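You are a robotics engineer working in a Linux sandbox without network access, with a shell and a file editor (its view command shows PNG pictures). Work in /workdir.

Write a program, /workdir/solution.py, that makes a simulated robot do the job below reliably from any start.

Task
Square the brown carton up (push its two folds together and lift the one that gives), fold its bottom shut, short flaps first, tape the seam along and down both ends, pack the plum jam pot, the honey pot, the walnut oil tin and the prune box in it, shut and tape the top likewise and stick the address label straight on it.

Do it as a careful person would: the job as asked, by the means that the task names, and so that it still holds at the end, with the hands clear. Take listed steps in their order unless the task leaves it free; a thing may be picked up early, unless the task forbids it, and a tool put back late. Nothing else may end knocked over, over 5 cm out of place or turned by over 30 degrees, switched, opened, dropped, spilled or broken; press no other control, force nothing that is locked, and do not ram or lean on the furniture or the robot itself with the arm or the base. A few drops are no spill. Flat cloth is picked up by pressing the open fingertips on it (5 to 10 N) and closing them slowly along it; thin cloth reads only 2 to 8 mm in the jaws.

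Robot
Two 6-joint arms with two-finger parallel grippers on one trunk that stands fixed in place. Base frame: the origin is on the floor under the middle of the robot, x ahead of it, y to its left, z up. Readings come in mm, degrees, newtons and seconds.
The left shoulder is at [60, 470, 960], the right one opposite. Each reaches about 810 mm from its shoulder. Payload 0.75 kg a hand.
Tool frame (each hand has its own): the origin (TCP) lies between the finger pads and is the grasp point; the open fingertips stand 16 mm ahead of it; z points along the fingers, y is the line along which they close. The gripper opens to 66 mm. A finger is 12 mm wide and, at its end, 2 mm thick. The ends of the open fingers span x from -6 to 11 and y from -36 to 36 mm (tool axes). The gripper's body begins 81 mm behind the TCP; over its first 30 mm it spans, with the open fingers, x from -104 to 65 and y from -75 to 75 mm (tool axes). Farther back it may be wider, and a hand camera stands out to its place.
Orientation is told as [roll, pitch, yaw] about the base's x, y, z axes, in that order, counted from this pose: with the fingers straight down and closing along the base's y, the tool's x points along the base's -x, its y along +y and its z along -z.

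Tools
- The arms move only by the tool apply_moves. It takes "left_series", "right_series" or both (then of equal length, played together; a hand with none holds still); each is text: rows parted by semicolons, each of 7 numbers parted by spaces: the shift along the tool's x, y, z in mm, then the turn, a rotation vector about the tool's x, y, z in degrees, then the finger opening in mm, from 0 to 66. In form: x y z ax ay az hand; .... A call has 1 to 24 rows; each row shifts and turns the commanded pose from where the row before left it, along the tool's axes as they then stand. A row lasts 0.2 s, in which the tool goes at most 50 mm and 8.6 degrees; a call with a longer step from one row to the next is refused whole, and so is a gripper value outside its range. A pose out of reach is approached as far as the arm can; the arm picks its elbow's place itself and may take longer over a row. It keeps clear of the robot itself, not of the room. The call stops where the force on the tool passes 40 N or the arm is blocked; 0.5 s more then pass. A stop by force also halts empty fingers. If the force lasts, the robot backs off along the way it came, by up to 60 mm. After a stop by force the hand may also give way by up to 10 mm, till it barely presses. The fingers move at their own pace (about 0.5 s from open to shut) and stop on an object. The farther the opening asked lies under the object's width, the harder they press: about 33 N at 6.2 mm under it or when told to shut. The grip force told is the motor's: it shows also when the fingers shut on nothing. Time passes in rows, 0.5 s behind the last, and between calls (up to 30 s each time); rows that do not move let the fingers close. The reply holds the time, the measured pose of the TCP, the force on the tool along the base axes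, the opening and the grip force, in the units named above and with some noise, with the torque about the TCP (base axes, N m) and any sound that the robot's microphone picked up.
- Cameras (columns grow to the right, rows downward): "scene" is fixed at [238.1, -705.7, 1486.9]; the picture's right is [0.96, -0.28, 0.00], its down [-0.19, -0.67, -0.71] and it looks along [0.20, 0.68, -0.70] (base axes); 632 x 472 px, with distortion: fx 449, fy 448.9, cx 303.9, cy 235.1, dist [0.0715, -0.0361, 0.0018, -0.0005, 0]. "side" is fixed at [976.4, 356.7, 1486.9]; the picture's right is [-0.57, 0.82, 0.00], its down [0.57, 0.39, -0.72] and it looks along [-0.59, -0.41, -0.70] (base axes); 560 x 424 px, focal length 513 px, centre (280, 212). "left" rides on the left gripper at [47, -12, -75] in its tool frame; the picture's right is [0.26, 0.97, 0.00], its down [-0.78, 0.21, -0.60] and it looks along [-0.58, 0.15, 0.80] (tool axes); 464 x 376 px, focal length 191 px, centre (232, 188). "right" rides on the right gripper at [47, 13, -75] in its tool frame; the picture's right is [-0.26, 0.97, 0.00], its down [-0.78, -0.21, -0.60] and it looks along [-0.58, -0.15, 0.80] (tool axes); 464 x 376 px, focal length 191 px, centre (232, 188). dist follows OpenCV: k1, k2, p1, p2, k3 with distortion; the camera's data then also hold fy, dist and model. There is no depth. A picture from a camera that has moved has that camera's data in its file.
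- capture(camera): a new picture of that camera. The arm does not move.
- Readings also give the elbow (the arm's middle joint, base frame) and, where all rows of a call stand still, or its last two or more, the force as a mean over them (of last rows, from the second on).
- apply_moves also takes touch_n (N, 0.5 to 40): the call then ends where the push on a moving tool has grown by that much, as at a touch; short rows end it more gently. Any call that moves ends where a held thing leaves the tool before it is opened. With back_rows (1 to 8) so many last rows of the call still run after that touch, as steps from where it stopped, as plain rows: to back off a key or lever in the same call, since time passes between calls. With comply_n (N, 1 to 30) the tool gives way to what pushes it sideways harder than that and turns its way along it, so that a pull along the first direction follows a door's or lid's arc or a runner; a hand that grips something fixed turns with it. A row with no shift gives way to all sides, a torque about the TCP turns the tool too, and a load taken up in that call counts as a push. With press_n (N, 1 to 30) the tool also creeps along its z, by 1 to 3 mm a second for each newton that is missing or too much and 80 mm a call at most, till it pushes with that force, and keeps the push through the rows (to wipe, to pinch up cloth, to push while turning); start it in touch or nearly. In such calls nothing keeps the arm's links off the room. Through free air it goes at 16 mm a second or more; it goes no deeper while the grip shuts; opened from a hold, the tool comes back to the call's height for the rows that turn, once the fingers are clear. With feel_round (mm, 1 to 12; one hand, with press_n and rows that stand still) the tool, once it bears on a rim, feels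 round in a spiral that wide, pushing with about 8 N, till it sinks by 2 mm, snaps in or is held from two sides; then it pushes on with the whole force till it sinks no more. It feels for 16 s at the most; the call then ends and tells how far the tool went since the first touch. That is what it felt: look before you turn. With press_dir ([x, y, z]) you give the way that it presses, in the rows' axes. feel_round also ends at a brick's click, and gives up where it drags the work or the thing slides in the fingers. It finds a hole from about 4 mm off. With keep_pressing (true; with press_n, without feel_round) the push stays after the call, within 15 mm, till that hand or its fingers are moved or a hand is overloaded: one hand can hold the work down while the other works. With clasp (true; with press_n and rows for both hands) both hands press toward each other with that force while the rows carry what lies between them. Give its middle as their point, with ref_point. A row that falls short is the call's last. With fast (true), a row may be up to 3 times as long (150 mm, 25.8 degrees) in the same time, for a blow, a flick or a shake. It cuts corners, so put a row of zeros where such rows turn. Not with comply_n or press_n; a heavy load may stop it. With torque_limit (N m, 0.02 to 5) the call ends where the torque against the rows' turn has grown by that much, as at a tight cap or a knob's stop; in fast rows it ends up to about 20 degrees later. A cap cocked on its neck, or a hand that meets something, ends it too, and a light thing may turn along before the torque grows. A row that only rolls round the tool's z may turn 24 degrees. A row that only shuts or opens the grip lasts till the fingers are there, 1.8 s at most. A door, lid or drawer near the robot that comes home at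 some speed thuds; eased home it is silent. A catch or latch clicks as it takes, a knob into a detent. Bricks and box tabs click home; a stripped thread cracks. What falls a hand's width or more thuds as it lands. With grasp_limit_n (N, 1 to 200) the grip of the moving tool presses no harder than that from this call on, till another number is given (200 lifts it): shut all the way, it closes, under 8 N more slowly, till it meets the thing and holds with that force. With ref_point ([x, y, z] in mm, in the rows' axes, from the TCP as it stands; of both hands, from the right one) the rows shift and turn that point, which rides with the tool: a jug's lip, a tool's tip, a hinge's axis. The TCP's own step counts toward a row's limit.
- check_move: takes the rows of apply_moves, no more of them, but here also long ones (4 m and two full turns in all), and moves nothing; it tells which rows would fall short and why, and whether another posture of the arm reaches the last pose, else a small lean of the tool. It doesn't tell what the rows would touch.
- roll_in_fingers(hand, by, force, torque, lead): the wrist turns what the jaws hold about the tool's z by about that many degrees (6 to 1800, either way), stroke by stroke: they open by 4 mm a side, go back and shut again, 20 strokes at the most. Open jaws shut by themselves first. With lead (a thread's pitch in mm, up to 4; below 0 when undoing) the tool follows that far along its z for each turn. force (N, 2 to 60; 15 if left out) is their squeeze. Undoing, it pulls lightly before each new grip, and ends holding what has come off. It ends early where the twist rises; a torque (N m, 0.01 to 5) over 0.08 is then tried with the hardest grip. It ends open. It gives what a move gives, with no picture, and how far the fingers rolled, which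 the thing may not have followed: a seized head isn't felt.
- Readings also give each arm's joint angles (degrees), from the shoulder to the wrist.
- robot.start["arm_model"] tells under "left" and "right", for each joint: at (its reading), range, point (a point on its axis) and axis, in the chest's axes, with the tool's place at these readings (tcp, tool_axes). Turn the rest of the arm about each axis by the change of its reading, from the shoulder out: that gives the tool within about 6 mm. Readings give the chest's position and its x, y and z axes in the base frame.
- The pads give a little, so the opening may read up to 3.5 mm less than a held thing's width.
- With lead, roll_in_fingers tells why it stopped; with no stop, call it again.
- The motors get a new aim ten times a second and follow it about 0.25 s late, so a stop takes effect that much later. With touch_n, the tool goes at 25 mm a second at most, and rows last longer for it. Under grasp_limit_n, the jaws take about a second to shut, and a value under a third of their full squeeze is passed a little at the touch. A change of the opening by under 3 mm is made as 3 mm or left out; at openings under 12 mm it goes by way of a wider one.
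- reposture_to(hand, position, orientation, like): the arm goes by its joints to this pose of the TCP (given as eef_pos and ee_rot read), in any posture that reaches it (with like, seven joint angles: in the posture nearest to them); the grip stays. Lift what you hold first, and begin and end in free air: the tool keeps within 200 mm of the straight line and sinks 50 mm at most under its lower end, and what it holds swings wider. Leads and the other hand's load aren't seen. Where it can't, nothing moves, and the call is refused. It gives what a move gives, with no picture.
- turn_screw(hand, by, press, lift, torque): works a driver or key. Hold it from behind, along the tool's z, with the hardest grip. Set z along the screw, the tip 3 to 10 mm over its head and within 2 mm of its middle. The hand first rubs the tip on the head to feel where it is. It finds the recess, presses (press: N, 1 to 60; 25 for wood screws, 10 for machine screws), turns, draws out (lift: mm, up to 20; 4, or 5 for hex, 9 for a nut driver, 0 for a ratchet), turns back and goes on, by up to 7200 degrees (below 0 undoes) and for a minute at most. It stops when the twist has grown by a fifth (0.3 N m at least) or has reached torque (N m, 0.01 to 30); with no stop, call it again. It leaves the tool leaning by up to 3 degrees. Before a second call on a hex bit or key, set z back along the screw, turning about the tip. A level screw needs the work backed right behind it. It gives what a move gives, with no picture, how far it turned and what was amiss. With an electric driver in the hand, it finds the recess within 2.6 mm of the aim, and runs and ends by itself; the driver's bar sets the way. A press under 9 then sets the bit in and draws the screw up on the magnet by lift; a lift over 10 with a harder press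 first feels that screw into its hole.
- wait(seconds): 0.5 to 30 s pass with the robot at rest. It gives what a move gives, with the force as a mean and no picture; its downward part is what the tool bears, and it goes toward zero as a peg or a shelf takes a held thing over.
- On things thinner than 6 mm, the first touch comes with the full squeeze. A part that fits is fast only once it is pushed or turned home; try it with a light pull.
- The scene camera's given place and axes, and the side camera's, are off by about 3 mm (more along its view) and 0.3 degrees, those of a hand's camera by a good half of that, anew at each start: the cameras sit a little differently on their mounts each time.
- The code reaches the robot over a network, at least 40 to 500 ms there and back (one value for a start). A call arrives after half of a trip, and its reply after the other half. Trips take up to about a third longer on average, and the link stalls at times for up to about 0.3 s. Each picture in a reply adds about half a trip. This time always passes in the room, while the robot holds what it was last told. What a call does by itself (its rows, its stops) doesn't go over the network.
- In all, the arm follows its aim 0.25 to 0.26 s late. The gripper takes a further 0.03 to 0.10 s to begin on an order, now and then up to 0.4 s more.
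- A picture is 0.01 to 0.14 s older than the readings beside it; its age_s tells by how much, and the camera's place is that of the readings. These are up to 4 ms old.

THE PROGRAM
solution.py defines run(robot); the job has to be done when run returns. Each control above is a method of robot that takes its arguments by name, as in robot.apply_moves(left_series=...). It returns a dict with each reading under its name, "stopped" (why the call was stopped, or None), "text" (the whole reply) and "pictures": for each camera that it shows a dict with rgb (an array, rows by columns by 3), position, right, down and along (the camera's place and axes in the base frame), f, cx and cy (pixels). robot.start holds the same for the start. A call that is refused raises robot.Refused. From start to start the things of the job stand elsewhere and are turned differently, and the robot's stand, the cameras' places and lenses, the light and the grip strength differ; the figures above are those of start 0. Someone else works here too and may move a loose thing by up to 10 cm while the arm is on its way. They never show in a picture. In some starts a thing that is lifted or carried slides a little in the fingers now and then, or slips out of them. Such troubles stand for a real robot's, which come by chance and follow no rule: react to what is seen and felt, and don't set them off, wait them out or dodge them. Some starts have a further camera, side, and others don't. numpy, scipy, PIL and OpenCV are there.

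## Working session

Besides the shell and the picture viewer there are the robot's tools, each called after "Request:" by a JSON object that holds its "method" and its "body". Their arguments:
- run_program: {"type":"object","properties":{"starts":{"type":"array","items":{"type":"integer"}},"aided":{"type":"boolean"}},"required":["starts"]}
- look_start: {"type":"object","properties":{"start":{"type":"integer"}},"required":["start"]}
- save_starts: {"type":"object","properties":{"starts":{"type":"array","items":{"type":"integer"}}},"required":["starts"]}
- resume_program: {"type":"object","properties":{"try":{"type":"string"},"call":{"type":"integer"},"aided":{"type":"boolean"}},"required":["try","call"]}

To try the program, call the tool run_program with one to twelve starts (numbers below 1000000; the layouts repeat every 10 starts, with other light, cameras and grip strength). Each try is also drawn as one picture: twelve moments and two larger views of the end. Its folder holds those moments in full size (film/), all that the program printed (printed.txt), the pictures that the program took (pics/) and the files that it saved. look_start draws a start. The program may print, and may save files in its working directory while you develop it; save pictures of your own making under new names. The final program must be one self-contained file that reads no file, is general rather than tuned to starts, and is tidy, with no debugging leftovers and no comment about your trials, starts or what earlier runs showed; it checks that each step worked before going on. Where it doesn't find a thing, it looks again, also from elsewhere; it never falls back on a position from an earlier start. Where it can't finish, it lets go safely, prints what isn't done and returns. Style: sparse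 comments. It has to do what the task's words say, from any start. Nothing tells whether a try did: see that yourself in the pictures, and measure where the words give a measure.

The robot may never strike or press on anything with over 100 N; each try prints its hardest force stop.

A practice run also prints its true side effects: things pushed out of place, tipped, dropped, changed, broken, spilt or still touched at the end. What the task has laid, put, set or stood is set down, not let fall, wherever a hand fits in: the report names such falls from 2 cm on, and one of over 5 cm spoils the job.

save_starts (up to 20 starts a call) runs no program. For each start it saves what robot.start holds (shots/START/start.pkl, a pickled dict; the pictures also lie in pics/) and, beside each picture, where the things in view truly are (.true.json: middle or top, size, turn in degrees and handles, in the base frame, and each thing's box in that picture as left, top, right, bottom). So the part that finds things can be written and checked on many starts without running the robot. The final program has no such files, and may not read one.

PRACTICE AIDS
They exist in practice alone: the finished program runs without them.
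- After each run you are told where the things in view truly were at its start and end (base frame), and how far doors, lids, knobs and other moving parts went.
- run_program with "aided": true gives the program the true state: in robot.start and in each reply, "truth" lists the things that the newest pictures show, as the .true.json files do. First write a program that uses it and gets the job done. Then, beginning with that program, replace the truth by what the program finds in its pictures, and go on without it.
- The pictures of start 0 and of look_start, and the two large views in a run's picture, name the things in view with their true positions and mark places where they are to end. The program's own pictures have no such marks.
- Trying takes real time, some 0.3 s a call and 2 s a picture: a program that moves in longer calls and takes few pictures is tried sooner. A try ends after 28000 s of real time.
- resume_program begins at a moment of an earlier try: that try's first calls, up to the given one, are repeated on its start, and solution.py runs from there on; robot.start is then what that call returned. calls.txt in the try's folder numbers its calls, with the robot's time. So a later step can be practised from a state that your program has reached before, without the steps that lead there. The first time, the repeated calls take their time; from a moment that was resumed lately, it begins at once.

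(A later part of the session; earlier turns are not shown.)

```bash
cd /workdir; ls runs | grep 095; cat runs/095_start400/printed.txt | tail; cat runs/095_start408/printed.txt | tail; cat src/h_shut.py
```

```text
095_start400
095_start401
095_start402
095_start403
095_start404
095_start405
095_start406
095_start407
095_start408
095_start409
095_start412
095_start418
Stopped because the long flaps do not stay open. Not done: pack the goods; shut the top; tape the top; stick the label on
Stopped because the tape does not show along the seam and down both ends. Not done: tape the top; stick the label on
class Shutting:
    """Folding the flaps of the carton's upper end. Places are given along the seam, toward the left arm, and up."""

    @property
    def top(self):
        return Pose(self.carton.pose.p + HEIGHT / 2 * Z, rot_z(self.carton.pose.yaw))

    @property
    def end(self):
        return TOP if self.carton.pose.R[2, 2] > 0 else BOTTOM

    @property
    def short_flaps(self):
        return {self.left: 'left', self.right: 'right'}

    @property
    def long_flaps(self):
        return dict(zip(self.arms, LONG[::-self.end]))

    def fold_of(self, side):
        return self.carton.folds[side, self.end]

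    def expect(self, fold, *sides, covered=False, **others):
        """Looks whether these flaps have come to about this angle. Other flaps are taken to be at the angles given.

        Where the hands cover the carton, only a clear sight of another angle tells against it."""
        seen = self.look(self.carton.but(folds={(side, self.end): angle for side, angle in (dict.fromkeys(sides, fold) | others).items()}))
        self.review(*[(side, self.end) for side in sides])
        return (seen or covered) and all(abs(self.fold_of(side) - fold) < (12 if fold == 90 else 22) for side in sides)

    def beside(self, side, R, inward, up, along=0.0, finger=0.0):
        """Tool pose with the inner fingertip at this place from the middle of a crease."""
        hinge = self.carton.hinge(side, self.end)
        point = TIP + Y * np.sign(hinge.R[:, 1] @ R[:, 1]) * finger
        return Pose.placing(point, hinge @ vec(along, inward, up), R)

    def folding(self, side, R, angle, radius, along=0.0, grip=OPEN, sense=1, share=1.0):
        """Waypoint at which a fingertip holds a flap at this angle, from outside (sense 1) or from inside."""
        normal = sense * vec(0, cosd(angle), -sind(angle))
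        _, inward, up = radius * vec(0, sind(angle), cosd(angle)) - (4 if grip else 7) * normal
        torque = (5.8 if side in SHORT else 9.0) * (12 + 0.33 * abs(angle))
        push = self.carton.hinge(side, self.end).R @ normal * share * torque / radius
        return self.beside(side, R, inward, up, along, grip / 2), grip, push

    def over_flap(self, side, tilt, lean=0.0, roll=1):
        return self.carton.hinge(side, self.end).R @ rot_y(lean) @ rot_x(tilt) @ axes(-Z, x=roll * X)

    def over_short_flap(self, arm):
        return self.over_flap('left', 13, 16) if arm is self.left else self.over_flap('right', 14)

    def over_long_flap(self, arm):
        return self.over_flap(self.long_flaps[arm], *((18, 0) if arm is self.left else (8, -28)), roll=-1)

    def spread(self, sides, turn, angle=-75):
        """Bends two opposite flaps outward, both at once so that the carton stays where it is."""
        near = lambda arm, inward, up: self.beside(sides[arm], turn(arm), inward, up, finger=OPEN / 2)
        bent = lambda arm, k, share=1.0: self.folding(sides[arm], turn(arm), k, 55, sense=-1, share=share)
        self.come_to(lambda: {arm: (OPEN, [near(arm, 33, 110), near(arm, 30, 55), bent(arm, angle)[0]]) for arm in self.arms})
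        self.follow({arm: [near(arm, 33, 105), near(arm, 30, 62)] for arm in self.arms}, speed=15)
        self.lead({arm: [near(arm, 25, 55), near(arm, 12, 55)] for arm in self.arms})
        self.lead({arm: [bent(arm, k) for k in np.linspace(0, angle, 7)] for arm in self.arms}, limit=25)
        self.follow({arm: [bent(arm, angle + 25, 0), near(arm, -15, 110)] for arm in self.arms}, speed=12)
        return self.expect(angle / 2, *sides.values())

    def spread_flaps(self):
        """Makes room for the hand that packs."""
        self.centre()
        persist(lambda: self.spread(self.short_flaps, self.over_short_flap), 'the short flaps do not stay open')
        persist(lambda: self.spread(self.long_flaps, self.over_long_flap), 'the long flaps do not stay open')

    def fold_short_flaps(self, angle=113):
        sides, turn = self.short_flaps, self.over_short_flap
        near = lambda arm, inward, up: self.beside(sides[arm], turn(arm), inward, up, finger=OPEN / 2)
        bent = lambda arm, k, share=1.0: self.folding(sides[arm], turn(arm), k, 52, share=share)
        out = FLAP * sind(min(0, *map(self.fold_of, SHORT))) - 26
        self.come_to(lambda: {arm: (OPEN, [near(arm, out, 95), near(arm, out, 50), bent(arm, angle)[0]]) for arm in self.arms})
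        self.lead({arm: [near(arm, out, 85), near(arm, out, 58)] + [near(arm, k, 51) for k in np.arange(out + 8, -15, 19)]
                   for arm in self.arms})
        self.lead({arm: [bent(arm, k) for k in (-3, 15, 35, 60, 85, 100, angle)] for arm in self.arms}, limit=20)
        self.follow({arm: [bent(arm, 90, 0.3), bent(arm, 60, 0), near(arm, 35, 100)] for arm in self.arms}, speed=10)
        return self.expect(61, *SHORT)

    def closing(self, arm, angle, share=1.0):
        """Waypoint of a shut hand that folds its long flap."""
        turn, along = (slanted(-70, -32), 40) if arm is self.left else (slanted(55, -30), -20)
        radius = np.interp(angle, (-30, 20, 48, 88), (54, 60, 60, 50))
        return self.folding(self.long_flaps[arm], self.top.R @ turn, angle, radius, along, 0, share=share)

    def come_behind(self, arm, *onward):
        """Brings a shut hand to the outside of its long flap, in a posture that suits the poses ahead."""
        side, touch = self.long_flaps[arm], self.closing(arm, 0)[0]
        near = lambda out, up: touch + self.carton.hinge(side, self.end).R @ vec(0, FLAP * sind(min(0, self.fold_of(side))) - out, up)
        self.approach(arm, 0, [near(31, 4), near(7, -9), touch, self.closing(arm, 88)[0], *onward])
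        self.lead({arm: near(19, -6)})
        self.settle({arm: near(7, -9)}, tolerance=3, tries=3)

    def arc(self, arm, angles):
        return [self.closing(arm, angle) for angle in angles if angle > min(-1, self.fold_of(self.long_flaps[arm]))]

    def anchoring(self, along, up):
        """Pose in which the right hand's pads, which alone grip card, bear on its half of the top."""
        return self.top @ at_tip(vec(along, -30, up), axes(heading(55, -45), x=heading(145)))

    def holding(self, across, up, grip, push):
        """Waypoint of the right hand over the far end of the seam."""
        return self.top @ at_tip(vec(66, across, up), slanted(40, -36)), grip, -push * Z

    def fold_first_flap(self):
        """The left hand lies across both short flaps till the right hand's long flap covers them, then it steadies the carton."""
        left, right, side = self.left, self.right, self.long_flaps[self.right]
        bar = lambda up, push, slope=38: (self.top @ at_tip(vec(-58, 48, up), axes(heading(180, -slope), x=-Y)), 0, -push * Z)
        self.come_behind(right, self.anchoring(-20, 4), self.holding(0, 7, OPEN, 0)[0])
        self.approach(left, 0, [bar(95, 0)[0], bar(-9, 0)[0], bar(-9, 0, 64)[0]])
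        self.look()
        self.lead({left: [bar(66, 0), bar(46, 0), bar(26, 2), bar(8, 4), bar(-5, 7), bar(-9, 9)]})
        self.lead({right: self.arc(right, (-30, -15, 0))}, limit=25, free=Z)
        self.lead({right: self.arc(right, (12, 24, 36, 48))}, limit=25)
        caught = self.expect(48, side, covered=True, left=90, right=90)
        if caught:
            pin, arc = bar(-9, 0, 64)[0], self.arc(right, (60, 75, 88)) + [self.closing(right, 90, 1.5)]
            self.lead({left: (pin, 0, -6 * Z)}, free=Z)
            self.lead({left: [(pin, 0, -6 * Z - push * (1, 1, 0)) for _, _, push in arc], right: arc}, limit=25, free=Z)
        self.move(left, [(left.aim + 30 * Z, 0, 0 * Z), bar(95, 0, 55)], speed=12)
        return caught and self.expect(90, side)

    def fold_second_flap(self):
        left, right = self.left, self.right
        anchor = self.anchoring(-20, 4)
        self.move(right, (anchor, 0, -9 * Z))
        self.come_behind(left)
        arc = self.arc(left, (-30, -15, 0, 12, 24, 36, 48, 60, 75, 88)) + [self.closing(left, 90, 1.5)]
        self.lead({right: [(anchor, 0, -9 * Z - push * (1, 1, 0)) for _, _, push in arc], left: arc}, limit=25, free=Z)
        if self.expect(90, self.long_flaps[left], covered=True):
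            return True
        self.back_off(left)
        return False

    def hold_seam(self):
        """The right hand takes both long flaps over."""
        left, right = self.left, self.right
        self.move(right, self.closing(right, 88, 0.6))
        self.lead({right: [self.holding(-28, 13, 0, 3), self.holding(-26, 14, OPEN, 3), self.holding(-10, 14, OPEN, 3),
                           self.holding(0, 13, OPEN, 3), self.holding(0, 7, OPEN, 12)]})
        self.press({right: -20 * Z}, rest=1)
        self.move(left, [(left.aim + 30 * Z, 0, 0 * Z), left.aim.ahead(-60) + 50 * Z], speed=15)
        return self.expect(90, *LONG)

    def fold_long_flaps(self):
        if self.fold_first_flap() and (self.fold_second_flap() or self.fold_second_flap()) and self.hold_seam():
            return True
        for arm in self.arms:
            self.back_off(arm)
        sprung = lambda short: {(side, self.end): short if side in SHORT else min(self.fold_of(side), 50) for side in LONG + SHORT}
        self.look_again(*[self.carton.but(folds=sprung(short)) for short in (60, 89)])
        self.review(*sprung(0))
        self.centre()
        return False

    def shut(self):
        self.centre()
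        persist(self.fold_short_flaps, 'the short flaps do not fold')
        persist(self.fold_long_flaps, 'the long flaps do not fold')
```

```bash
cd /workdir; cat src/f_sight.py; cat src/i_tape.py
```

```text
SURVEY = vec((-5, 1, 118, 41, 67, -44), (21, 16, 85, 27, 51, -130), (53, -12, 132, -68, 45, -104), (61, 18, 88, -47, 52, -53),
             (64, 36, 69, -53, 76, -74), (68, 9, 95, -41, 70, -13), (49, 37, 63, 6, 95, -2), (35, 31, 63, 11, 50, 81),
             (44, 36, 69, 35, 32, 118), (30, 35, 63, -9, 85, 78))


class Sight(Traveller):
    """Keeps track of where things are."""
    outlooks = []

    def view(self, camera, whole=False):
        arm = {each.name: each for each in self.arms}.get(camera)
        view = View(self.call('capture', camera=camera)['pictures'][camera], arm)
        if not arm:
            view.pose = self.fixed[camera] @ view.told
        loads = [each.pose @ each.load for each in self.arms if len(each.load)]
        view.blot_out([] if whole else [part for each in self.arms for part in each.bodies(each is arm)] + loads)
        return view

    def views(self, *arms):
        return [self.view(camera) for camera in [*self.fixed, *(arm.name for arm in arms)]]

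    def peer(self, arm, target, distance=250, attempt=0):
        """A picture of the target from above, with the target clear of the fingers. Later attempts take other sides."""
        toward = atand(*(target - arm.shoulder)[1::-1])
        poses, self.outlooks = [], self.outlooks if attempt else []
        for side, slope in itertools.product(np.roll((0, 50, -50), -attempt)[:2 + bool(attempt)], (72, 58)):
            sight = heading(toward + side, -slope)
            for roll in range(0, 360, 45):
                camera = Pose(target - distance * sight, axes(sight, x=heading(roll)) @ rot_x(-24))
                if all(norm(camera.p - used) > 60 for used in self.outlooks[-2:]):
                    poses.append(camera @ arm.camera.inv)
        near = lambda pose: min((norm(q - arm.aim_q) for q in arm.solutions(pose) if q[2] > 55 and q[4] * arm.aim_q[4] > 0), default=999)
        self.travel(arm, *sorted(self.roomy(arm, poses, 50), key=near)[:4])
        self.outlooks.append(arm.pose @ arm.camera.p)
        self.call('wait', seconds=0.5)
        return self.view(arm.name)

    def calibrate(self):
        """Shows the bench to both hands' cameras from many sides and corrects the arms' readings by what they see."""
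        views = []
        require(self.swing(self.right, SURVEY[0]), 'the right arm is blocked')
        for arm in self.arms:
            for q in SURVEY:
                require(self.swing(arm, q), f'the {arm.name} arm is blocked')
                self.call('wait', seconds=0.5)
                views.append(self.view(arm.name))
            arm.camera = views[-1].on_tool
            self.swing(arm, SURVEY[0] if arm is self.left else SURVEY[2])
        require(Calibration(self.arms, views).solve() > 0.25, 'the arms cannot be calibrated')
        return views

    def level(self, views, places, rises):
        """Shifts the arms so that things which stand on the table lie at its height."""
        terms = np.c_[np.ones(len(places)), (np.array(places)[:, :2] - (470, 0)) * np.radians(1)]
        rise, along_x, along_y = np.linalg.solve(terms.T @ terms + np.diag([0.05, 50, 50]), terms.T @ rises)
        shift = Pose(-rise * Z).turned(vec(-along_y, along_x, 0), vec(470, 0, TABLE))
        for arm in self.arms:
            arm.base = shift @ arm.base
            arm.pose = arm.pose_at(arm.q)
        for view in views:
            view.locate()

    def align(self, camera):
        """Corrects the aim of a fixed camera by the things that the hands have found."""
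        view = self.view(camera)
        parts = [self.kinds[name].at(pose) for name, pose in self.places.items()] + [(self.carton.edges(self.carton), self.carton.boxes())]
        edges, boxes = np.vstack([part[0] for part in parts]), sum((part[1] for part in parts), [])
        middle = vec(470, 0, TABLE)
        frame = Pose(middle, axes(middle - view.pose.p, x=X))
        swivel = lambda values: Pose().turned(frame.R @ vec(-values[1], values[0], 0) * 57.3 / norm(middle - view.pose.p), view.pose.p)
        moved = lambda values: swivel(values) @ frame @ Pose(values[3] * Z, rot_z(values[2])) @ frame.inv
        shape = lambda values: (placed(moved(values), edges), [(moved(values) @ pose, half) for pose, half in boxes])
        match = Match([view], shape, (7, 7, 0.3, 5)).fit()
        if match.quality > 0.4 and match.support > 20:
            self.fixed[camera] = moved(match.values).inv
        else:
            del self.fixed[camera]

    def survey(self):
        self.fixed = {camera: Pose() for camera in self.robot.start['pictures'] if camera not in ('left', 'right')}
        self.places, self.kinds, self.contents, self.carton = {}, dict(THINGS), [], flat_carton(450, 20)
        views = self.calibrate()
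        found = {name: thing.find(views, rise=3) for name, thing in THINGS.items()}
        found = {name: match.pose for name, match in found.items() if match and match.clear}
        require(found, 'nothing of the job is to be seen')
        self.level(views, [pose.p for pose in found.values()], [pose.p[2] - THINGS[name].rest.p[2] for name, pose in found.items()])
        for name, pose in found.items():
            self.note(name, THINGS[name].refine(views, self.note(name, pose)).pose)
        if not self.accept(self.search_carton(views[::2], self.carton)):
            self.look_again(self.carton)
        for name in THINGS:
            if name not in found:
                self.find(name)
        for camera in list(self.fixed):
            self.align(camera)

    def note(self, name, pose):
        thing = self.kinds[name]
        pose = self.places[name] = Pose((*pose.p[:2], thing.rest.p[2] + FLOOR * self.carton.contains(pose)), pose.R)
        self.things[name] = [(pose @ frame, half) for frame, half in thing.bulk]
        return pose

    def spot(self, name, views):
        """Finds a thing in these pictures: where it was last seen, or else anywhere on its part of the bench."""
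        thing, cover = self.kinds[name], self.things['carton']
        match = name in self.places and thing.refine(views, self.places[name], cover=cover)
        if not (match and match.clear):
            match = best_of([match, thing.find(views, cover=cover)])
        return match and self.note(name, match.pose)

    def find_good(self, name):
        """It takes pictures from three sides to tell how one of the goods lies."""
        last = [self.places[name].p[:2]] if name in self.places else []
        for target in [*last, (430, 290), self.carton.pose.p[:2], (550, 130)]:
            views = [self.peer(self.left, vec(*target, TABLE + 40), 260, attempt) for attempt in range(3)]
            match = identify(GOODS[name], views, self.things['carton'])
            if match:
                self.kinds[name] = match.thing
                return self.note(name, match.pose)
        raise Failure(f'the {name} is not to be found')

    def find(self, name):
        """Goes to look for a thing, from several sides if need be."""
        if name in GOODS:
            return self.find_good(name)
        thing = THINGS[name]
        arm = self.right if name == 'label' else self.left
        middle = vec(*np.mean(thing.region, 1), TABLE)
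        for attempt in range(5):
            target = self.places[name] @ thing.patch if name in self.places and attempt < 3 else middle
            pose = self.spot(name, [self.peer(arm, target, 230 + 25 * attempt, attempt)])
            if pose:
                return pose
        raise Failure(f'the {name} is not to be found')

    def close_in(self, arm, name, routes, **options):
        """Goes to the start of one of routes(place) and looks whether the thing is still there. Returns that route."""
        place = self.places[name]
        for _ in range(4):
            self.things.pop(name, None)
            choices = routes(place)
            self.note(name, place)
            route = self.travel(arm, *choices, **options)
            self.call('wait', seconds=0.5)
            seen = self.spot(name, [self.view(arm.name)])
            if seen and seen.is_near(place, 10, 8):
                del self.things[name]
                return [seen @ place.inv @ pose for pose in route]
            place = seen or self.find(name)
        raise Failure(f'the {name} does not stay in sight')

    def leeway(self, guess):
        """How far place, turn, shear and folds may be from the guess."""
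        folds = [0.05 if abs(wrap(fold, 90)) < 0.5 else 10 if fold != self.carton.folds[flap] else 3 for flap, fold in guess.folds.items()]
        return [9, 9, 5, 0.05 if guess.shear < 5 else 8 if guess.shear != self.carton.shear else 1.5] + folds

    def assume(self, carton):
        self.carton = carton
        self.things['carton'] = carton.boxes() + [(carton.pose @ frame, half) for frame, half in self.contents]

    def accept(self, match, enough=0.45):
        good = match.quality > enough and match.support > 15
        if good:
            self.assume(match.carton)
        return good

    def search_carton(self, views, guess):
        starts = itertools.product(range(-105, 106, 42), range(-105, 106, 42), (-12, 12))
        return carton_match(views, guess, self.leeway(guess), starts)

    def look(self, guess=None):
        """Finds the carton, near where it is thought to be. If it is not seen, the guess stands."""
        guess, self.pictures = guess or self.carton, self.views(*self.arms)
        near = carton_match(self.pictures, guess, self.leeway(guess))
        if self.accept(near):
            return True
        wide = self.search_carton(self.pictures, guess)
        self.assume(guess)
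        margin = 0.04 if norm(wide.carton.pose.p - near.carton.pose.p) < 12 else 0.12
        stayed = norm(near.carton.pose.p - guess.pose.p) < 12 and near.quality > wide.quality - margin
        return self.accept(near, 0.33) if stayed else self.accept(wide, 0.42)

    def review(self, *flaps):
        """Corrects the folds of these flaps where the last pictures clearly show other ones."""
        for flap in flaps:
            own, best = (flap_match(self.pictures, self.carton, flap, folds) for folds in ([self.carton.folds[flap]], range(-60, 91, 15)))
            if best.score > max(own.score, 0) + 3:
                self.assume(self.carton.but(folds={flap: best.values[0]}))

    def look_again(self, *guesses):
        """Looks for the carton, in any of these states, from other sides."""
        for attempt in range(3):
            self.pictures = [self.peer(self.left, self.carton.pose.p + 40 * Z, 280, attempt), *self.views(self.right)]
            if self.accept(max((self.search_carton(self.pictures, guess) for guess in guesses), key=lambda match: match.quality)):
                return
        raise Failure('the carton is not to be seen')

    def come_to(self, plan):
        """Takes the hands to plan(), {arm: (grip, route)}, and does so anew if the carton turns out to be elsewhere."""
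        for attempt in range(3):
            before = self.carton.pose
            for arm, (grip, route) in plan().items():
                self.approach(arm, grip, route)
            if not self.look() and not attempt:
                self.look_again(self.carton)
            elif before.gap(self.carton.pose)[0] < 15:
                return
GUN_WEIGHT = 4.5
HANDLE_WIDTH = 21.8
USUAL_HOLD = Pose((183, 33.5, 2), rot_y(-41) @ rot_z(180))


def tape_shown(views, face):
    """By how much the middle of a face is more orange than its sides, in each picture that shows it."""
    patches = face @ (block((-8, 8), (-12, 12), (0, 0), step=3) + np.outer((0, 45, -45), Y)[:, None])
    for view in views:
        seen = view.sample(view.image, patches)
        chroma, free = sum(tones(seen)[1:]), seen[..., 3] > 250
        if unit(view.pose.p - face.p) @ face.R[:, 2] > 0.2 and free[0].mean() > 0.3 and free[1:].mean() > 0.15:
            yield np.median(chroma[0][free[0]]) - np.median(chroma[1:][free[1:]])


class Taping:
    gun_home = None

    def gun_routes(self, gun):
        grasps = [gun @ Pose((182, 33.5, -1), rot_x(-lean) @ rot_y(-slant) @ rot_z(180))
                  for slant in (36, 29, 22) for lean in (18, 15, 21, 12, 24, 9, 27, 30)]
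        grasp = self.roomy(self.left, grasps, 22, elbow=44)[0]
        return [[grasp.ahead(-60) + 20 * Z, grasp]]

    def holds_gun(self):
        return 15 < self.left.width < 28

    def pried(self):
        """By how many degrees a push on the roller has levered the handle askew between the pads."""
        return 3.8 * max(0, self.left.width - HANDLE_WIDTH)

    def flexed(self, hold):
        """The hold as the fixed cameras see it, which takes in how the wrist bends under the gun."""
        def shape(values):
            turned = Pose(hold.p + values[2:], rot_z(values[1]) @ rot_y(values[0]) @ hold.R)
            edges, boxes = THINGS['tape gun'].at(self.left.pose @ turned.inv)
            return edges, boxes + self.carton.boxes()

        match = Match(self.views(), shape, (1.25, 1 + self.pried() / 2, 2, 2, 2), slack=1).fit()
        return Pose(hold.p + match.values[4] * Z, rot_y(match.values[0]) @ hold.R) if match.quality > 0.4 and match.support > 12 else hold

    def check_hold(self):
        """Sees how the gun lies in the fingers, where it may have turned, or slid along or across its handle."""
        left, last = self.left, self.hold
        require(self.holds_gun(), 'the tape gun has slipped out of the hand')
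        hold = lambda values: Pose(vec(last.p[0], *USUAL_HOLD.p[1:]) + values[3:],
                                   rot_z(values[1]) @ rot_x(values[2]) @ rot_y(values[0]) @ last.R)
        shape = lambda values: THINGS['tape gun'].at(left.pose @ hold(values).inv)
        views, turns = [self.view('left', whole=True)], list(itertools.product((0, 12, -12), {self.pried(), -self.pried()}))
        matches = (Match(views, shape, (8, 2, 2, 4, 1, 2), slack=0.3).fit([(*turn, 0, along, 0, across) for turn in turns])
                   for along in (0, 10, 20) for across in (0, -8))
        match = max(matches, key=lambda match: match.score * match.quality)
        left.unload()
        if match.quality > 0.55:
            self.hold = self.flexed(Pose(hold(match.values).p, rot_y(match.values[0] - 1) @ last.R))
        left.load, left.push_at = self.hold.inv @ GUN, self.hold.inv.p

    def drop_grip(self):
        left = self.left
        self.move(left, (left.aim + left.lag, 45, 0 * Z), rest=3)
        left.unload()
        self.move(left, [left.aim.ahead(-30), left.aim.ahead(-60) + 30 * Z], speed=12)

    def take_gun(self):
        left = self.left
        left.grip = 44
        self.find('tape gun')
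        grasp = self.close_in(left, 'tape gun', self.gun_routes, wrist=1)[1]
        self.gun_home = self.gun_home or self.places['tape gun']
        self.move(left, [grasp.ahead(-45), grasp.ahead(-15)], speed=12)
        self.settle({left: grasp}, tolerance=2)
        self.set_grip(left, 0)
        self.hold = USUAL_HOLD
        if self.holds_gun():
            left.load = self.hold.inv @ GUN
            inward = (left.shoulder - grasp.p) * vec(1, 1, 0)
            drawn = lambda reach, up: grasp + unit(inward) * max(0, norm(inward) - reach) + up * Z
            # The shoulder cannot lift the gun at full stretch.
            self.move(left, [(drawn(615, 8), 0, Z), (drawn(604, 35), 0, GUN_WEIGHT * Z), drawn(598, 80), drawn(560, 200)], speed=10)
        if not self.holds_gun():
            self.drop_grip()
        return self.holds_gun()

    def rolling(self, along, up, slope, forward=0.0, upward=0.0):
        """Waypoint with the roller's axle at this place by the seam and the gun's handle rising at this slope."""
        gun = self.top @ Pose((along, 0, up + 2), rot_x(90) @ rot_z(slope))
        return gun @ self.hold, 0, self.top.R @ vec(forward, 0, GUN_WEIGHT + upward)

    def roll(self, *stations, give=None):
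        """Along the direction `give` the aim stays with the roller, so that it bears with the station's push alone."""
        left, roller = self.left, self.hold.inv.p
        for pose, grip, push in (self.rolling(*station) for station in stations):
            if give is not None:
                levered = sind(self.pried()) * norm(np.cross(left.pose.R @ roller, give)) * np.sign(push @ give)
                pose += give * np.clip((left.pose @ roller - pose @ roller) @ give - levered, -16, 16)
                left.lag -= give * (left.lag @ give)
            self.lead({left: (pose, grip, push)}, free=give)

    def tape_near_end(self):
        left, right, seam = self.left, self.right, self.top.R[:, 0]
        self.travel(left, [self.rolling(*station)[0] for station in
                           ((-150, -42, 95), (-124, 0, 90), (-110, 22, 85), (0, 12, 80), (110, 12, 60), (124, -40, 25))], wrist=1)
        self.check_hold()
        self.settle({left: self.rolling(-140, -47, 95)[0]}, tolerance=2.5)
        self.roll((-127, -47, 95), (-123, -47, 95, 3))
        self.roll((-124, -47, 95, 6), *[(-124, up, 95, 6.5, 2) for up in (-45, -33, -20, -8)], (-124, 1, 95, 5, 2), give=seam)
        self.roll((-122, 8, 94, 1, 2))
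        self.check_hold()
        self.roll((-118, 17, 92, 1, 2), (-108, 20, 90, 1, 1), (-98, 14, 88, 1, -3))
        self.roll((-94, 12, 88, 2, -7), (-80, 12, 88, 2, -7), give=Z)
        self.check_hold()
        self.move(right, [(right.aim + 25 * Z, OPEN, 0 * Z), right.aim.ahead(-50) + vec(50, -60, 20)], speed=15)

    def tape_far_end(self):
        left, right, seam = self.left, self.right, self.top.R[:, 0]
        self.approach(right, 0, [self.anchoring(-50, 50), self.anchoring(-50, 0)])
        self.look(self.carton.but(taped=(self.end,)))
        self.check_hold()
        self.lead({right: [self.anchoring(-50, 22), (self.anchoring(-50, 6), 0, -4 * Z)]})
        self.press({right: -11 * Z})
        self.roll((98, 12, 60, 2, -6), (108, 12, 54, 2, -6), give=Z)
        self.roll((120, 13, 44, 2, -2), (134, 6, 35, 1, -1), (134, -9, 31, 0, -1), (126, -11, 30, -1, -1))
        self.roll((124, -10, 30, -4), *[(124, up, 30, -7, -1) for up in (-8, -19, -31, -42)], give=seam)
        self.check_hold()
        self.move(left, [self.rolling(*station) for station in ((150, -42, 35), (185, -25, 42), (180, 55, 42))], speed=10)
        self.back_off(right)

    def run_tape(self):
        self.tape_near_end()
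        self.roll(*[(along, 12, slope, 2, -7) for along, slope in ((-55, 85), (-28, 85), (0, 85), (30, 80), (60, 72), (85, 66))], give=Z)
        self.tape_far_end()

    def return_gun(self):
        """Returns whether the gun has come to lie where it was found."""
        left, middle = self.left, THINGS['tape gun'].bulk[0][0]
        self.check_hold()
        places = [self.gun_home @ Pose(-shift * Y, rot_z(-turn)) @ Pose(self.hold.p, rot_x(-lean) @ self.hold.R)
                  for lean in range(6, 28, 3) for turn in (0, 3, 6) for shift in (0, 8, 16)]
        place = self.roomy(left, places, 16)[0]
        self.travel(left, [place + 120 * Z, place], wrist=1)
        self.lead({left: [place + up * Z for up in (60, 30, 14, 6)]})
        self.move(left, (place + left.lag, 0, 0 * Z), rest=1)
        self.drop_grip()
        seen = self.spot('tape gun', [self.view('left')]) or self.find('tape gun')
        return (seen @ middle).is_near(self.gun_home @ middle, 42, 22)

    def is_taped(self):
        """Looks at both ends and at the seam."""
        self.assume(self.carton.but(taped=(self.end,)))
        self.come_to_ends()
        faces = [Pose((along, 0, 2)) for along in (-80, 0, 80)] + [Pose((113.5 * sign, 0, -18), rot_y(90 * sign)) for sign in (1, -1)]
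        shown = lambda face: max(tape_shown(self.pictures, self.top @ face), default=0) > 0.2
        for arm, face in zip(self.arms, faces[3:]):
            if not shown(face):
                self.move(arm, arm.aim.ahead(-40), speed=15, rest=2)
                self.pictures.append(self.view(arm.name))
        for face in (faces[1], faces[2], faces[0]):
            if not shown(face):
                self.pictures.append(self.peer(self.left, self.top @ face.p, 230))
        return all(map(shown, faces))

    def press_seam(self):
        """Holds the carton for another strip of tape."""
        self.centre()
        self.park(self.left)
        if self.expect(90, *LONG):
            self.approach(self.right, OPEN, [self.holding(0, up, OPEN, 0)[0] for up in (60, 5)])
            self.lead({self.right: [self.holding(0, 25, OPEN, 0), self.holding(0, 7, OPEN, 6)]})
            self.press({self.right: -20 * Z}, rest=1)
        else:
            persist(self.fold_long_flaps, 'the long flaps do not fold')

    def tape(self):
        for attempt in range(3):
            if attempt:
                self.press_seam()
            persist(self.take_gun, 'the tape gun does not stay in the hand')
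            try:
                self.run_tape()
            except Failure:
                self.move(self.left, (self.left.aim.ahead(-30) + 50 * Z, 0, GUN_WEIGHT * Z), speed=10)
                self.back_off(self.right)
            require(self.return_gun() or self.take_gun() and self.return_gun(), 'the tape gun is not back in its place')
            if self.is_taped():
                return
        raise Failure('the tape does not show along the seam and down both ends')
```

```bash
cd /workdir; ls runs/095_start400/pics | tail -24; tail -32 runs/095_start400/calls.txt | cut -c1-150; cat tmp/sheet.py; ls runs/095_start408/pics | wc -l; cat dev/fl.py
```

```text
563_scene.json
563_scene.png
564_side.json
564_side.png
565_left.json
565_left.png
566_right.json
566_right.png
570_scene.json
570_scene.png
571_side.json
571_side.png
572_left.json
572_left.png
573_right.json
573_right.png
585_scene.json
585_scene.png
586_side.json
586_side.png
587_left.json
587_left.png
588_right.json
588_right.png
528 658.6 s apply_moves
529 661.2 s apply_moves
530 661.3 s capture
531 661.4 s capture
532 661.5 s capture
533 661.7 s capture
534 663.7 s apply_moves
535 664.7 s apply_moves
536 665.8 s apply_moves
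537 665.9 s capture
538 666.0 s capture
539 666.1 s capture
540 666.2 s capture
541 667.8 s apply_moves
542 668.8 s apply_moves
543 670.0 s apply_moves
544 671.1 s apply_moves
545 672.1 s apply_moves
546 673.1 s apply_moves
547 674.3 s apply_moves
548 675.3 s apply_moves
549 676.4 s apply_moves
550 677.4 s apply_moves
551 680.1 s apply_moves
552 680.2 s capture
553 680.3 s capture
554 680.4 s capture
555 680.5 s capture
556 682.4 s apply_moves
557 684.8 s apply_moves
558 686.1 s apply_moves
559 688.5 s apply_moves
# python tmp/sheet.py RUN starts... : per start bottom tape (far end, near end, seam), contents, top tape (far end, near end), label
import json,glob,sys,os,numpy as np,cv2
def pics(run,cam): return [(int(os.path.basename(f).split('_')[0]),json.load(open(f))) for f in sorted(glob.glob(f'{run}/pics/*_{cam}.json'),key=lambda f:int(os.path.basename(f).split('_')[0]))]
def load(run,n,cam): return cv2.imread(f'{run}/pics/{n:03d}_{cam}.png')
def crop(run,n,cam,d,p,half,out=200):
    R=np.array([d['right'],d['down'],d['along']]); l=R@(np.array(p)-d['position']); c=l[:2]/l[2]*d['f']+(d['cx'],d['cy']); r=half/l[2]*d['f']
    M=np.array([[out/2/r,0,out/2-c[0]*out/2/r],[0,out/2/r,out/2-c[1]*out/2/r]]); im=cv2.warpAffine(load(run,n,cam),M,(out,out),flags=cv2.INTER_CUBIC)
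    g=np.percentile(im,95); im=np.clip(im*(210/max(g,40)),0,255).astype(np.uint8); cv2.putText(im,f'{run[-3:]} {n}',(2,11),0,0.4,(255,255,0)); return im
rows=[]
for s in sys.argv[2:]:
    run=f'/workdir/runs/{sys.argv[1]}_start{s}'; L,Rr,S=pics(run,'left'),dict(pics(run,'right')),pics(run,'scene')
    near=lambda p,a,t=55:[(n,d) for n,d in L if np.linalg.norm(np.array(d['position'])-p)<t and np.array(d['along'])@a/np.linalg.norm(a)>0.96]
    row=[]; blank=np.zeros((200,200,3),np.uint8)
    try:
        b=near((572,195,928),(-.9,-.2,-.3))[0]; t=near((500,236,915),(.1,-.8,-.6))[-1]; c=near((379,43,987),(-.35,-.72,-.6),45)
        c=[x for x in c if x[0]<t[0]][-1] if c else None
        row+=[crop(run,b[0],'left',b[1],(458,120,890),90),crop(run,b[0]+1,'right',Rr[b[0]+1],(298,-40,890),90)]
        n,d=[x for x in S if x[0]<b[0]-10][-1]; row.append(crop(run,n,'scene',d,(378,40,900),150))
        row.append(crop(run,c[0],'left',c[1],(392,25,780),150) if c else blank)
        row+=[crop(run,t[0],'left',t[1],(465,115,805),90),crop(run,t[0]+1,'right',Rr[t[0]+1],(322,-57,805),90)]
        row.append(crop(run,L[-1][0],'left',L[-1][1],(393,30,843),135))
    except Exception as e: print(s,repr(e))
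    rows.append(np.hstack(row+[blank]*(7-len(row))))
cv2.imwrite(os.environ.get('OUT','/workdir/tmp/a.png'),np.vstack(rows))
682
# python dev/fl.py RUN_startN from to: per call tip, error to aim, force, q2, width of both arms
import sys
exec(open('/workdir/dev/load.py').read())
run,a,c=sys.argv[1],int(sys.argv[2]),int(sys.argv[3]); which=sys.argv[4] if len(sys.argv)>4 else 'lr'
f=sorted(_g.glob(f'/workdir/runs/{run}/state_*.pkl')); b=Watch.resume(None,run,int(f[0].split('_')[-1][:-4])) if f else Watch.resume(None,*sys.argv[5].split('/'))
I=lambda v:' '.join(f'{x:4.0f}' for x in v)
for n,t,st,arms in read_log(run+'/../'+run):
    if a<=n<=c: print(n,'S' if st else ' ',' | '.join(f"{I(A.pose_at(q)@TIP)} e{I(A.pose_at(q).p-A.pose_at(aq).p)} r{norm(to_rotvec(A.pose_at(q).R@A.pose_at(aq).R.T)):3.0f} f{I(F)} q{I(q[[1,2,4]])} w{w:4.1f}" for A,(q,aq,F,T,w) in zip(b.arms,arms) if A.name[0] in which))
```

View /workdir/runs/095_start408/film.png

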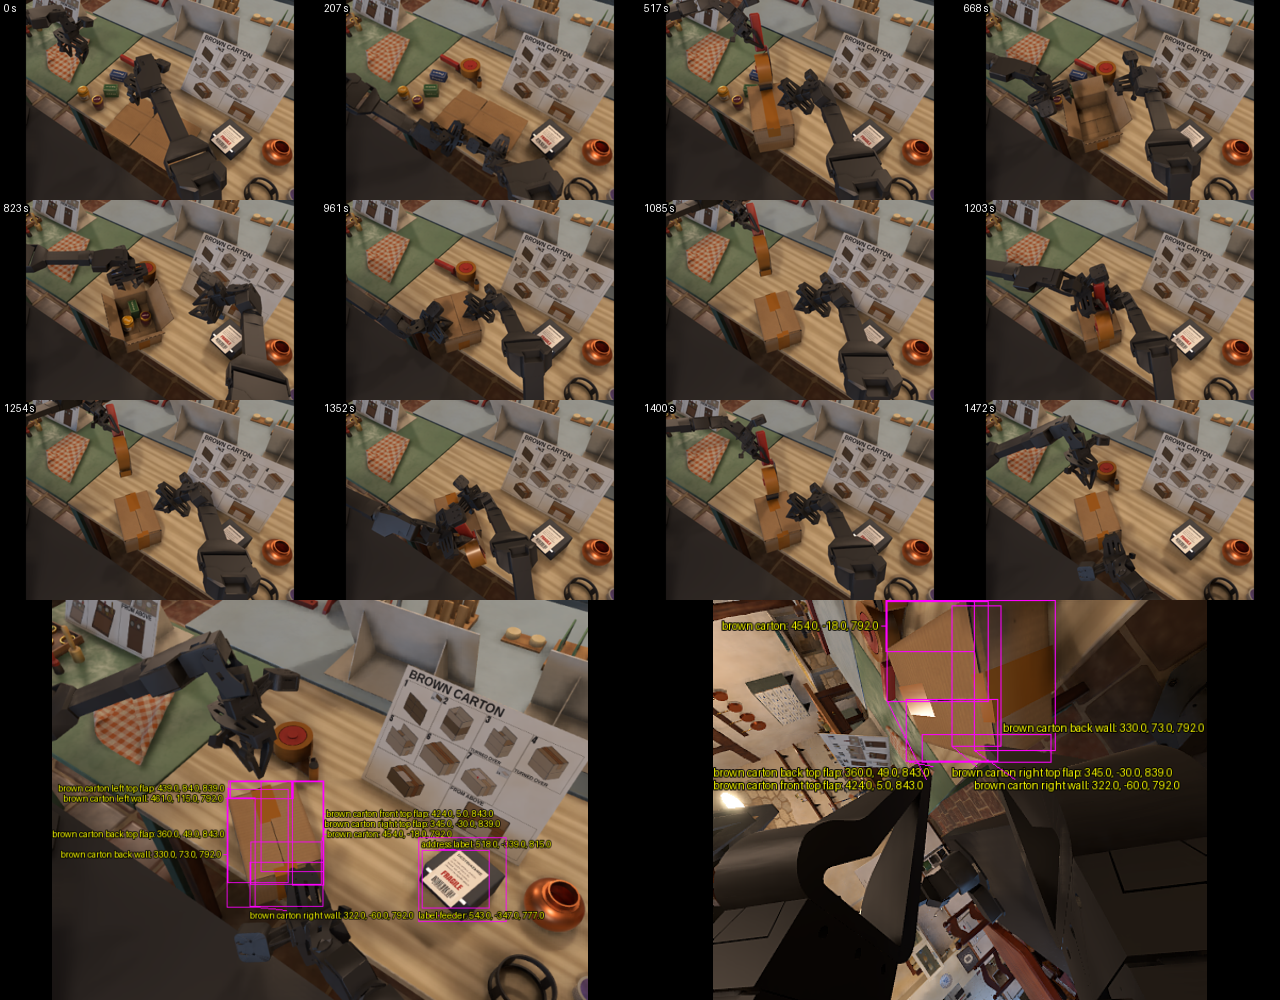

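View /workdir/runs/095_start400/film.png

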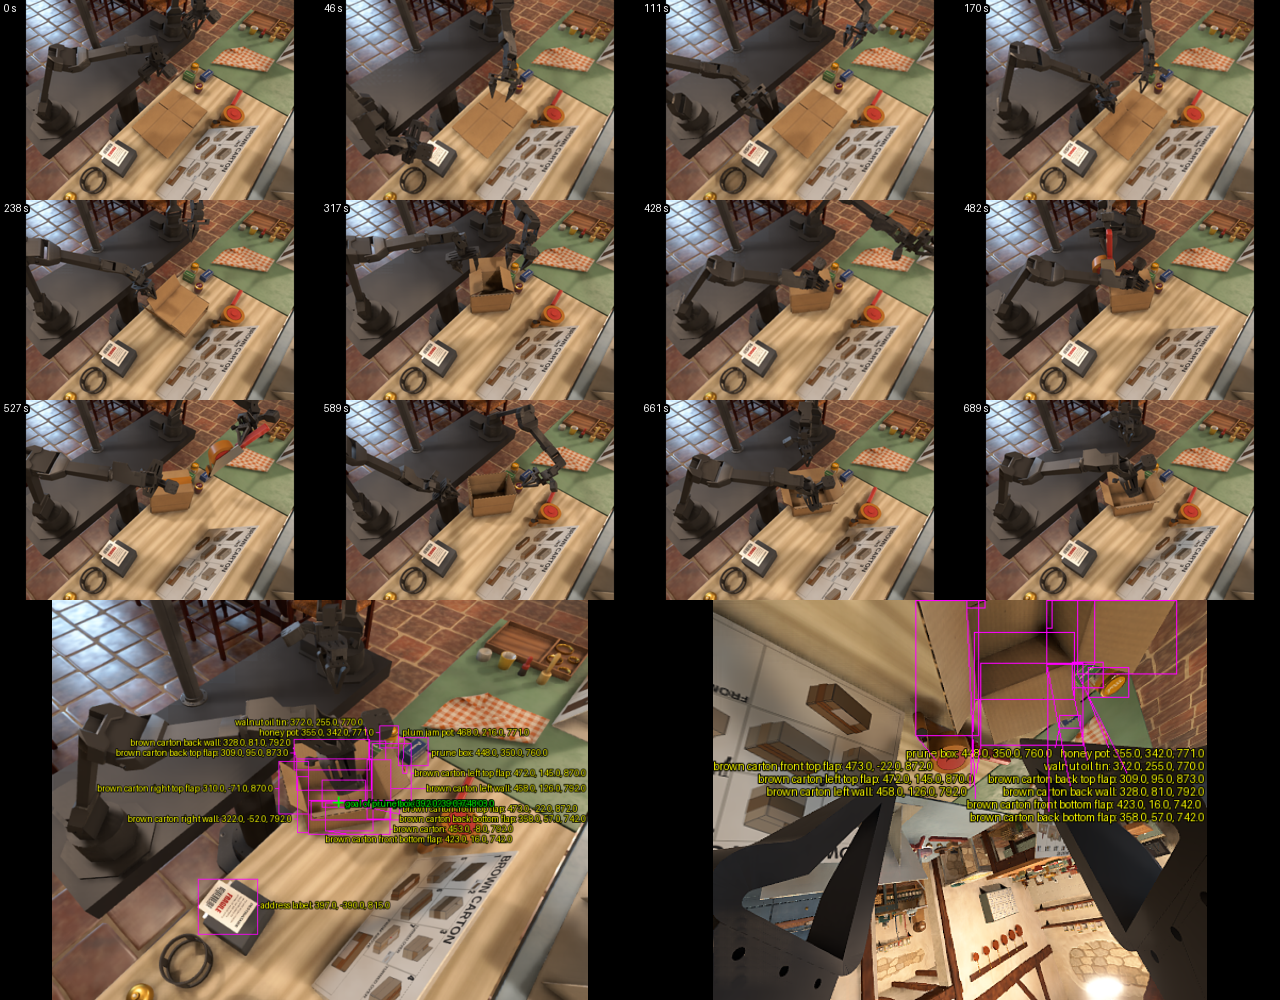

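```bash
cd /workdir; awk '$2>990 && $2<1110' runs/095_start408/calls.txt | tr '\n' ';' | sed 's/apply_moves/m/g; s/capture/c/g; s/ s / /g'; echo; ls runs/095_start408/pics | grep png | awk -F_ '$1>780 && $1<960' | sort -n | tr '\n' ' '; ls runs/095_start408/ runs/095_start408/film; head -c 600 runs/095_start408/pics/*_left.json | head -30
```

```text
783 990.9 m;784 992.2 reposture_to;785 994.2 m;786 995.3 wait;787 995.4 c;788 997.3 m;789 998.5 m;790 999.5 m;791 1000.5 m;792 1001.5 m;793 1002.5 m;794 1007.9 m;795 1012.0 m;796 1015.2 m;797 1018.0 m;798 1018.1 c;799 1018.5 c;800 1018.7 c;801 1020.2 m;802 1021.5 m;803 1022.3 m;804 1023.9 m;805 1025.0 m;806 1026.1 m;807 1026.9 m;808 1027.9 m;809 1028.9 m;810 1029.9 m;811 1030.9 m;812 1031.9 m;813 1032.0 c;814 1032.5 c;815 1032.7 c;816 1033.8 m;817 1034.8 m;818 1035.8 m;819 1036.8 m;820 1037.8 m;821 1037.9 c;822 1038.4 c;823 1038.5 c;824 1042.5 m;825 1044.1 m;826 1045.5 m;827 1046.9 m;828 1048.7 m;829 1050.7 m;830 1052.5 m;831 1053.8 m;832 1057.0 m;833 1057.1 c;834 1057.2 c;835 1057.4 c;836 1057.5 c;837 1057.8 c;838 1058.2 c;839 1058.4 c;840 1059.9 m;841 1061.1 m;842 1062.3 m;843 1063.9 m;844 1065.3 m;845 1067.2 m;846 1069.0 m;847 1070.4 m;848 1071.2 m;849 1072.2 m;850 1073.2 m;851 1074.2 m;852 1075.3 m;853 1076.3 m;854 1076.5 c;855 1077.0 c;856 1077.2 c;857 1081.1 m;858 1083.9 m;859 1084.0 c;860 1084.6 c;861 1084.8 c;862 1088.8 m;863 1091.1 m;864 1092.7 m;865 1093.9 m;866 1094.9 m;867 1096.1 m;868 1098.6 m;869 1100.8 m;870 1100.9 c;871 1103.7 m;872 1104.9 reposture_to;873 1108.0 m;874 1109.0 m;
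795_scene.png 796_side.png 797_left.png 798_right.png 807_scene.png 808_side.png 809_left.png 810_right.png 815_left.png 820_left.png 831_left.png 832_scene.png 833_side.png 846_left.png 847_scene.png 848_side.png 854_left.png 855_scene.png 856_side.png 866_scene.png 867_side.png 868_left.png 869_right.png 870_left.png 871_scene.png 872_side.png 887_left.png 888_scene.png 889_side.png 892_left.png 893_scene.png 894_side.png 903_left.png 909_scene.png 910_side.png 911_left.png 912_right.png 916_left.png 919_left.png 921_scene.png 922_side.png 923_left.png 924_right.png 932_left.png 937_left.png 949_left.png 950_scene.png 951_side.png runs/095_start408/:
calls.txt
film
film.png
pics
printed.txt
solution.py

runs/095_start408/film:
00_0s.png
01_207s.png
02_517s.png
03_668s.png
04_823s.png
05_961s.png
06_1085s.png
07_1203s.png
08_1254s.png
09_1352s.png
10_1400s.png
11_1472s.png
==> runs/095_start408/pics/000_left.json <==
{"position": [347.0, 308.6, 1090.2], "right": [-0.2531, 0.9674, 0.0104], "down": [0.7828, 0.1985, 0.5897], "along": [0.5684, 0.1574, -0.8076], "f": 190.6, "cx": 232.0, "cy": 188.0, "age_s": 0.036}
==> runs/095_start408/pics/005_left.json <==
{"position": [346.6, 425.8, 1012.1], "right": [0.1173, 0.7939, -0.5966], "down": [0.7584, 0.3162, 0.5699], "along": [0.6411, -0.5194, -0.565], "f": 190.6, "cx": 232.0, "cy": 188.0, "age_s": 0.045}
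==> runs/095_start408/pics/010_left.json <==
{"position": [536.4, 290.0, 1068.2], "right": [0.7233, -0.4085, 0.5567], "down": [-0.6837, -0.3108, 0.6602], "along": [-0.0967, -0.8582, -0.5041], "f": 190.6, "cx": 232.0, "cy": 188.0, "age_s": 0.034}
==> runs/095_start408/pics/014_left.json <==
{"position": [344.6, 262.3, 1085.4], "right": [-0.0594, -0.9924, -0.1078], "down": [-0.9481, 0.0899, -0.3049], "along": [0.3124, 0.0841, -0.9463], "f": 190.6, "cx": 232.0, "cy": 188.0, "age_s": 0.036}
==> runs/095_start408/pics/018_left.json <==
{"position": [381.8, 116.8, 1077.7], "right": [0.5591, -0.488, 0.6703], "down": [-0.756, -0.6321, 0.1704], "along": [0.3405, -0.6019, -0.7224], "f": 190.6, "cx": 232.0, "cy": 188.0, "age_s": 0.046}
==> runs/095_start408/pics/021_left.json <==
{"position": [398.0, 68.5, 1050.7], "right": [0.5412, -0.7828, 0.3072], "down": [-0.7655, -0.6098, -0.2053], "along": [0.3481, -0.1241, -0.9293], "f": 190.6, "cx": 232.0, "cy": 188.0, "age_s": 0.028}
==> runs/095_start408/pics/025_left.json <==
{"position": [278.5, 160.6, 1078.7], "right": [0.7492, 0.1637, 0.6418], "down": [-0.2359, -0.8395, 0.4895], "along": [0.6189, -0.5181, -0.5903], "f": 190.6, "cx": 232.0, "cy": 188.0, "age_s": 0.047}
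==> runs/095_start408/pics/029_left.json <==
{"position": [338.1, 117.9, 1009.0], "right": [0.5821, 0.8122, -0.0368], "down": [0.7658, -0.5324, 0.3607], "along": [0.2734, -0.2381, -0.9319], "f": 190.6, "cx": 232.0, "cy": 188.0, "age_s": 0.024}
==> runs/095_start408/pics/033_left.json <==
{"position": [500.4, 81.2, 1088.5], "right": [-0.7764, 0.2748, -0.5672], "down": [0.1406, 0.9528, 0.2691], "along": [0.6144, 0.1291, -0.7784], "f": 190.6, "cx": 232.0, "cy": 188.0, "age_s": 0.033}
==> runs/095_start408/pics/037_left.json <==
{"position": [480.3, -3.8, 1051.3], "right": [-0.9257, -0.3776, -0.0226], "down": [-0.3617, 0.9013, -0.2383], "along": [0.1103, -0.2125, -0.9709], "f": 190.6, "cx": 232.0, "cy": 188.0, "age_s": 0.021}
==> runs/095_start408/pics/041_left.json <==
{"position": [490.8, 187.3, 1005.5], "right": [-0.8824, 0.4692, 0.0365], "down": [0.3512, 0.6048, 0.7148], "along": [0.3133, 0.6436, -0.6984], "f": 190.6, "cx": 232.0, "cy": 188.0, "age_s": 0.036}
==> runs/095_start408/pics/093_left.json <==
{"position": [366.4, -27.6, 904.7], "right": [-0.6149, 0.4817, -0.6245], "down": [0.3847, 0.8744, 0.2956], "along": [0.6885, -0.0585, -0.723], "f": 190.6, "cx": 232.0, "cy": 188.0, "age_s": 0.015}
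==> runs/095_start408/pics/1008_left.json <==
{"position": [515.6, 303.8, 957.4], "right": [-0.0021, 0.3329, -0.943], "down": [0.786, 0.5836, 0.2043], "along": [0.6183, -0.7407, -0.2629], "f": 190.6, "cx": 232.0, "cy": 188.0, "age_s": 0.025}
==> runs/095_start408/pics/1013_left.json <==
{"position": [529.5, 327.4, 1087.4], "right": [0.1307, 0.4858, -0.8642], "down": [0.7396, 0.5327, 0.4113], "along": [0.6602, -0.693, -0.2897], "f": 190.6, "cx": 232.0, "cy": 188.0, "age_s": 0.02}
==> runs/095_start408/pics/1024_left.json <==
{"position": [634.7, 357.1, 909.1], "right": [-0.9754, -0.22, -0.0186], "down": [-0.1995, 0.9145, -0.3519], "along": [0.0945, -0.3395, -0.9358], "f": 190.6, "cx": 232.0, "cy": 188.0, "age_s": 0.045}
```

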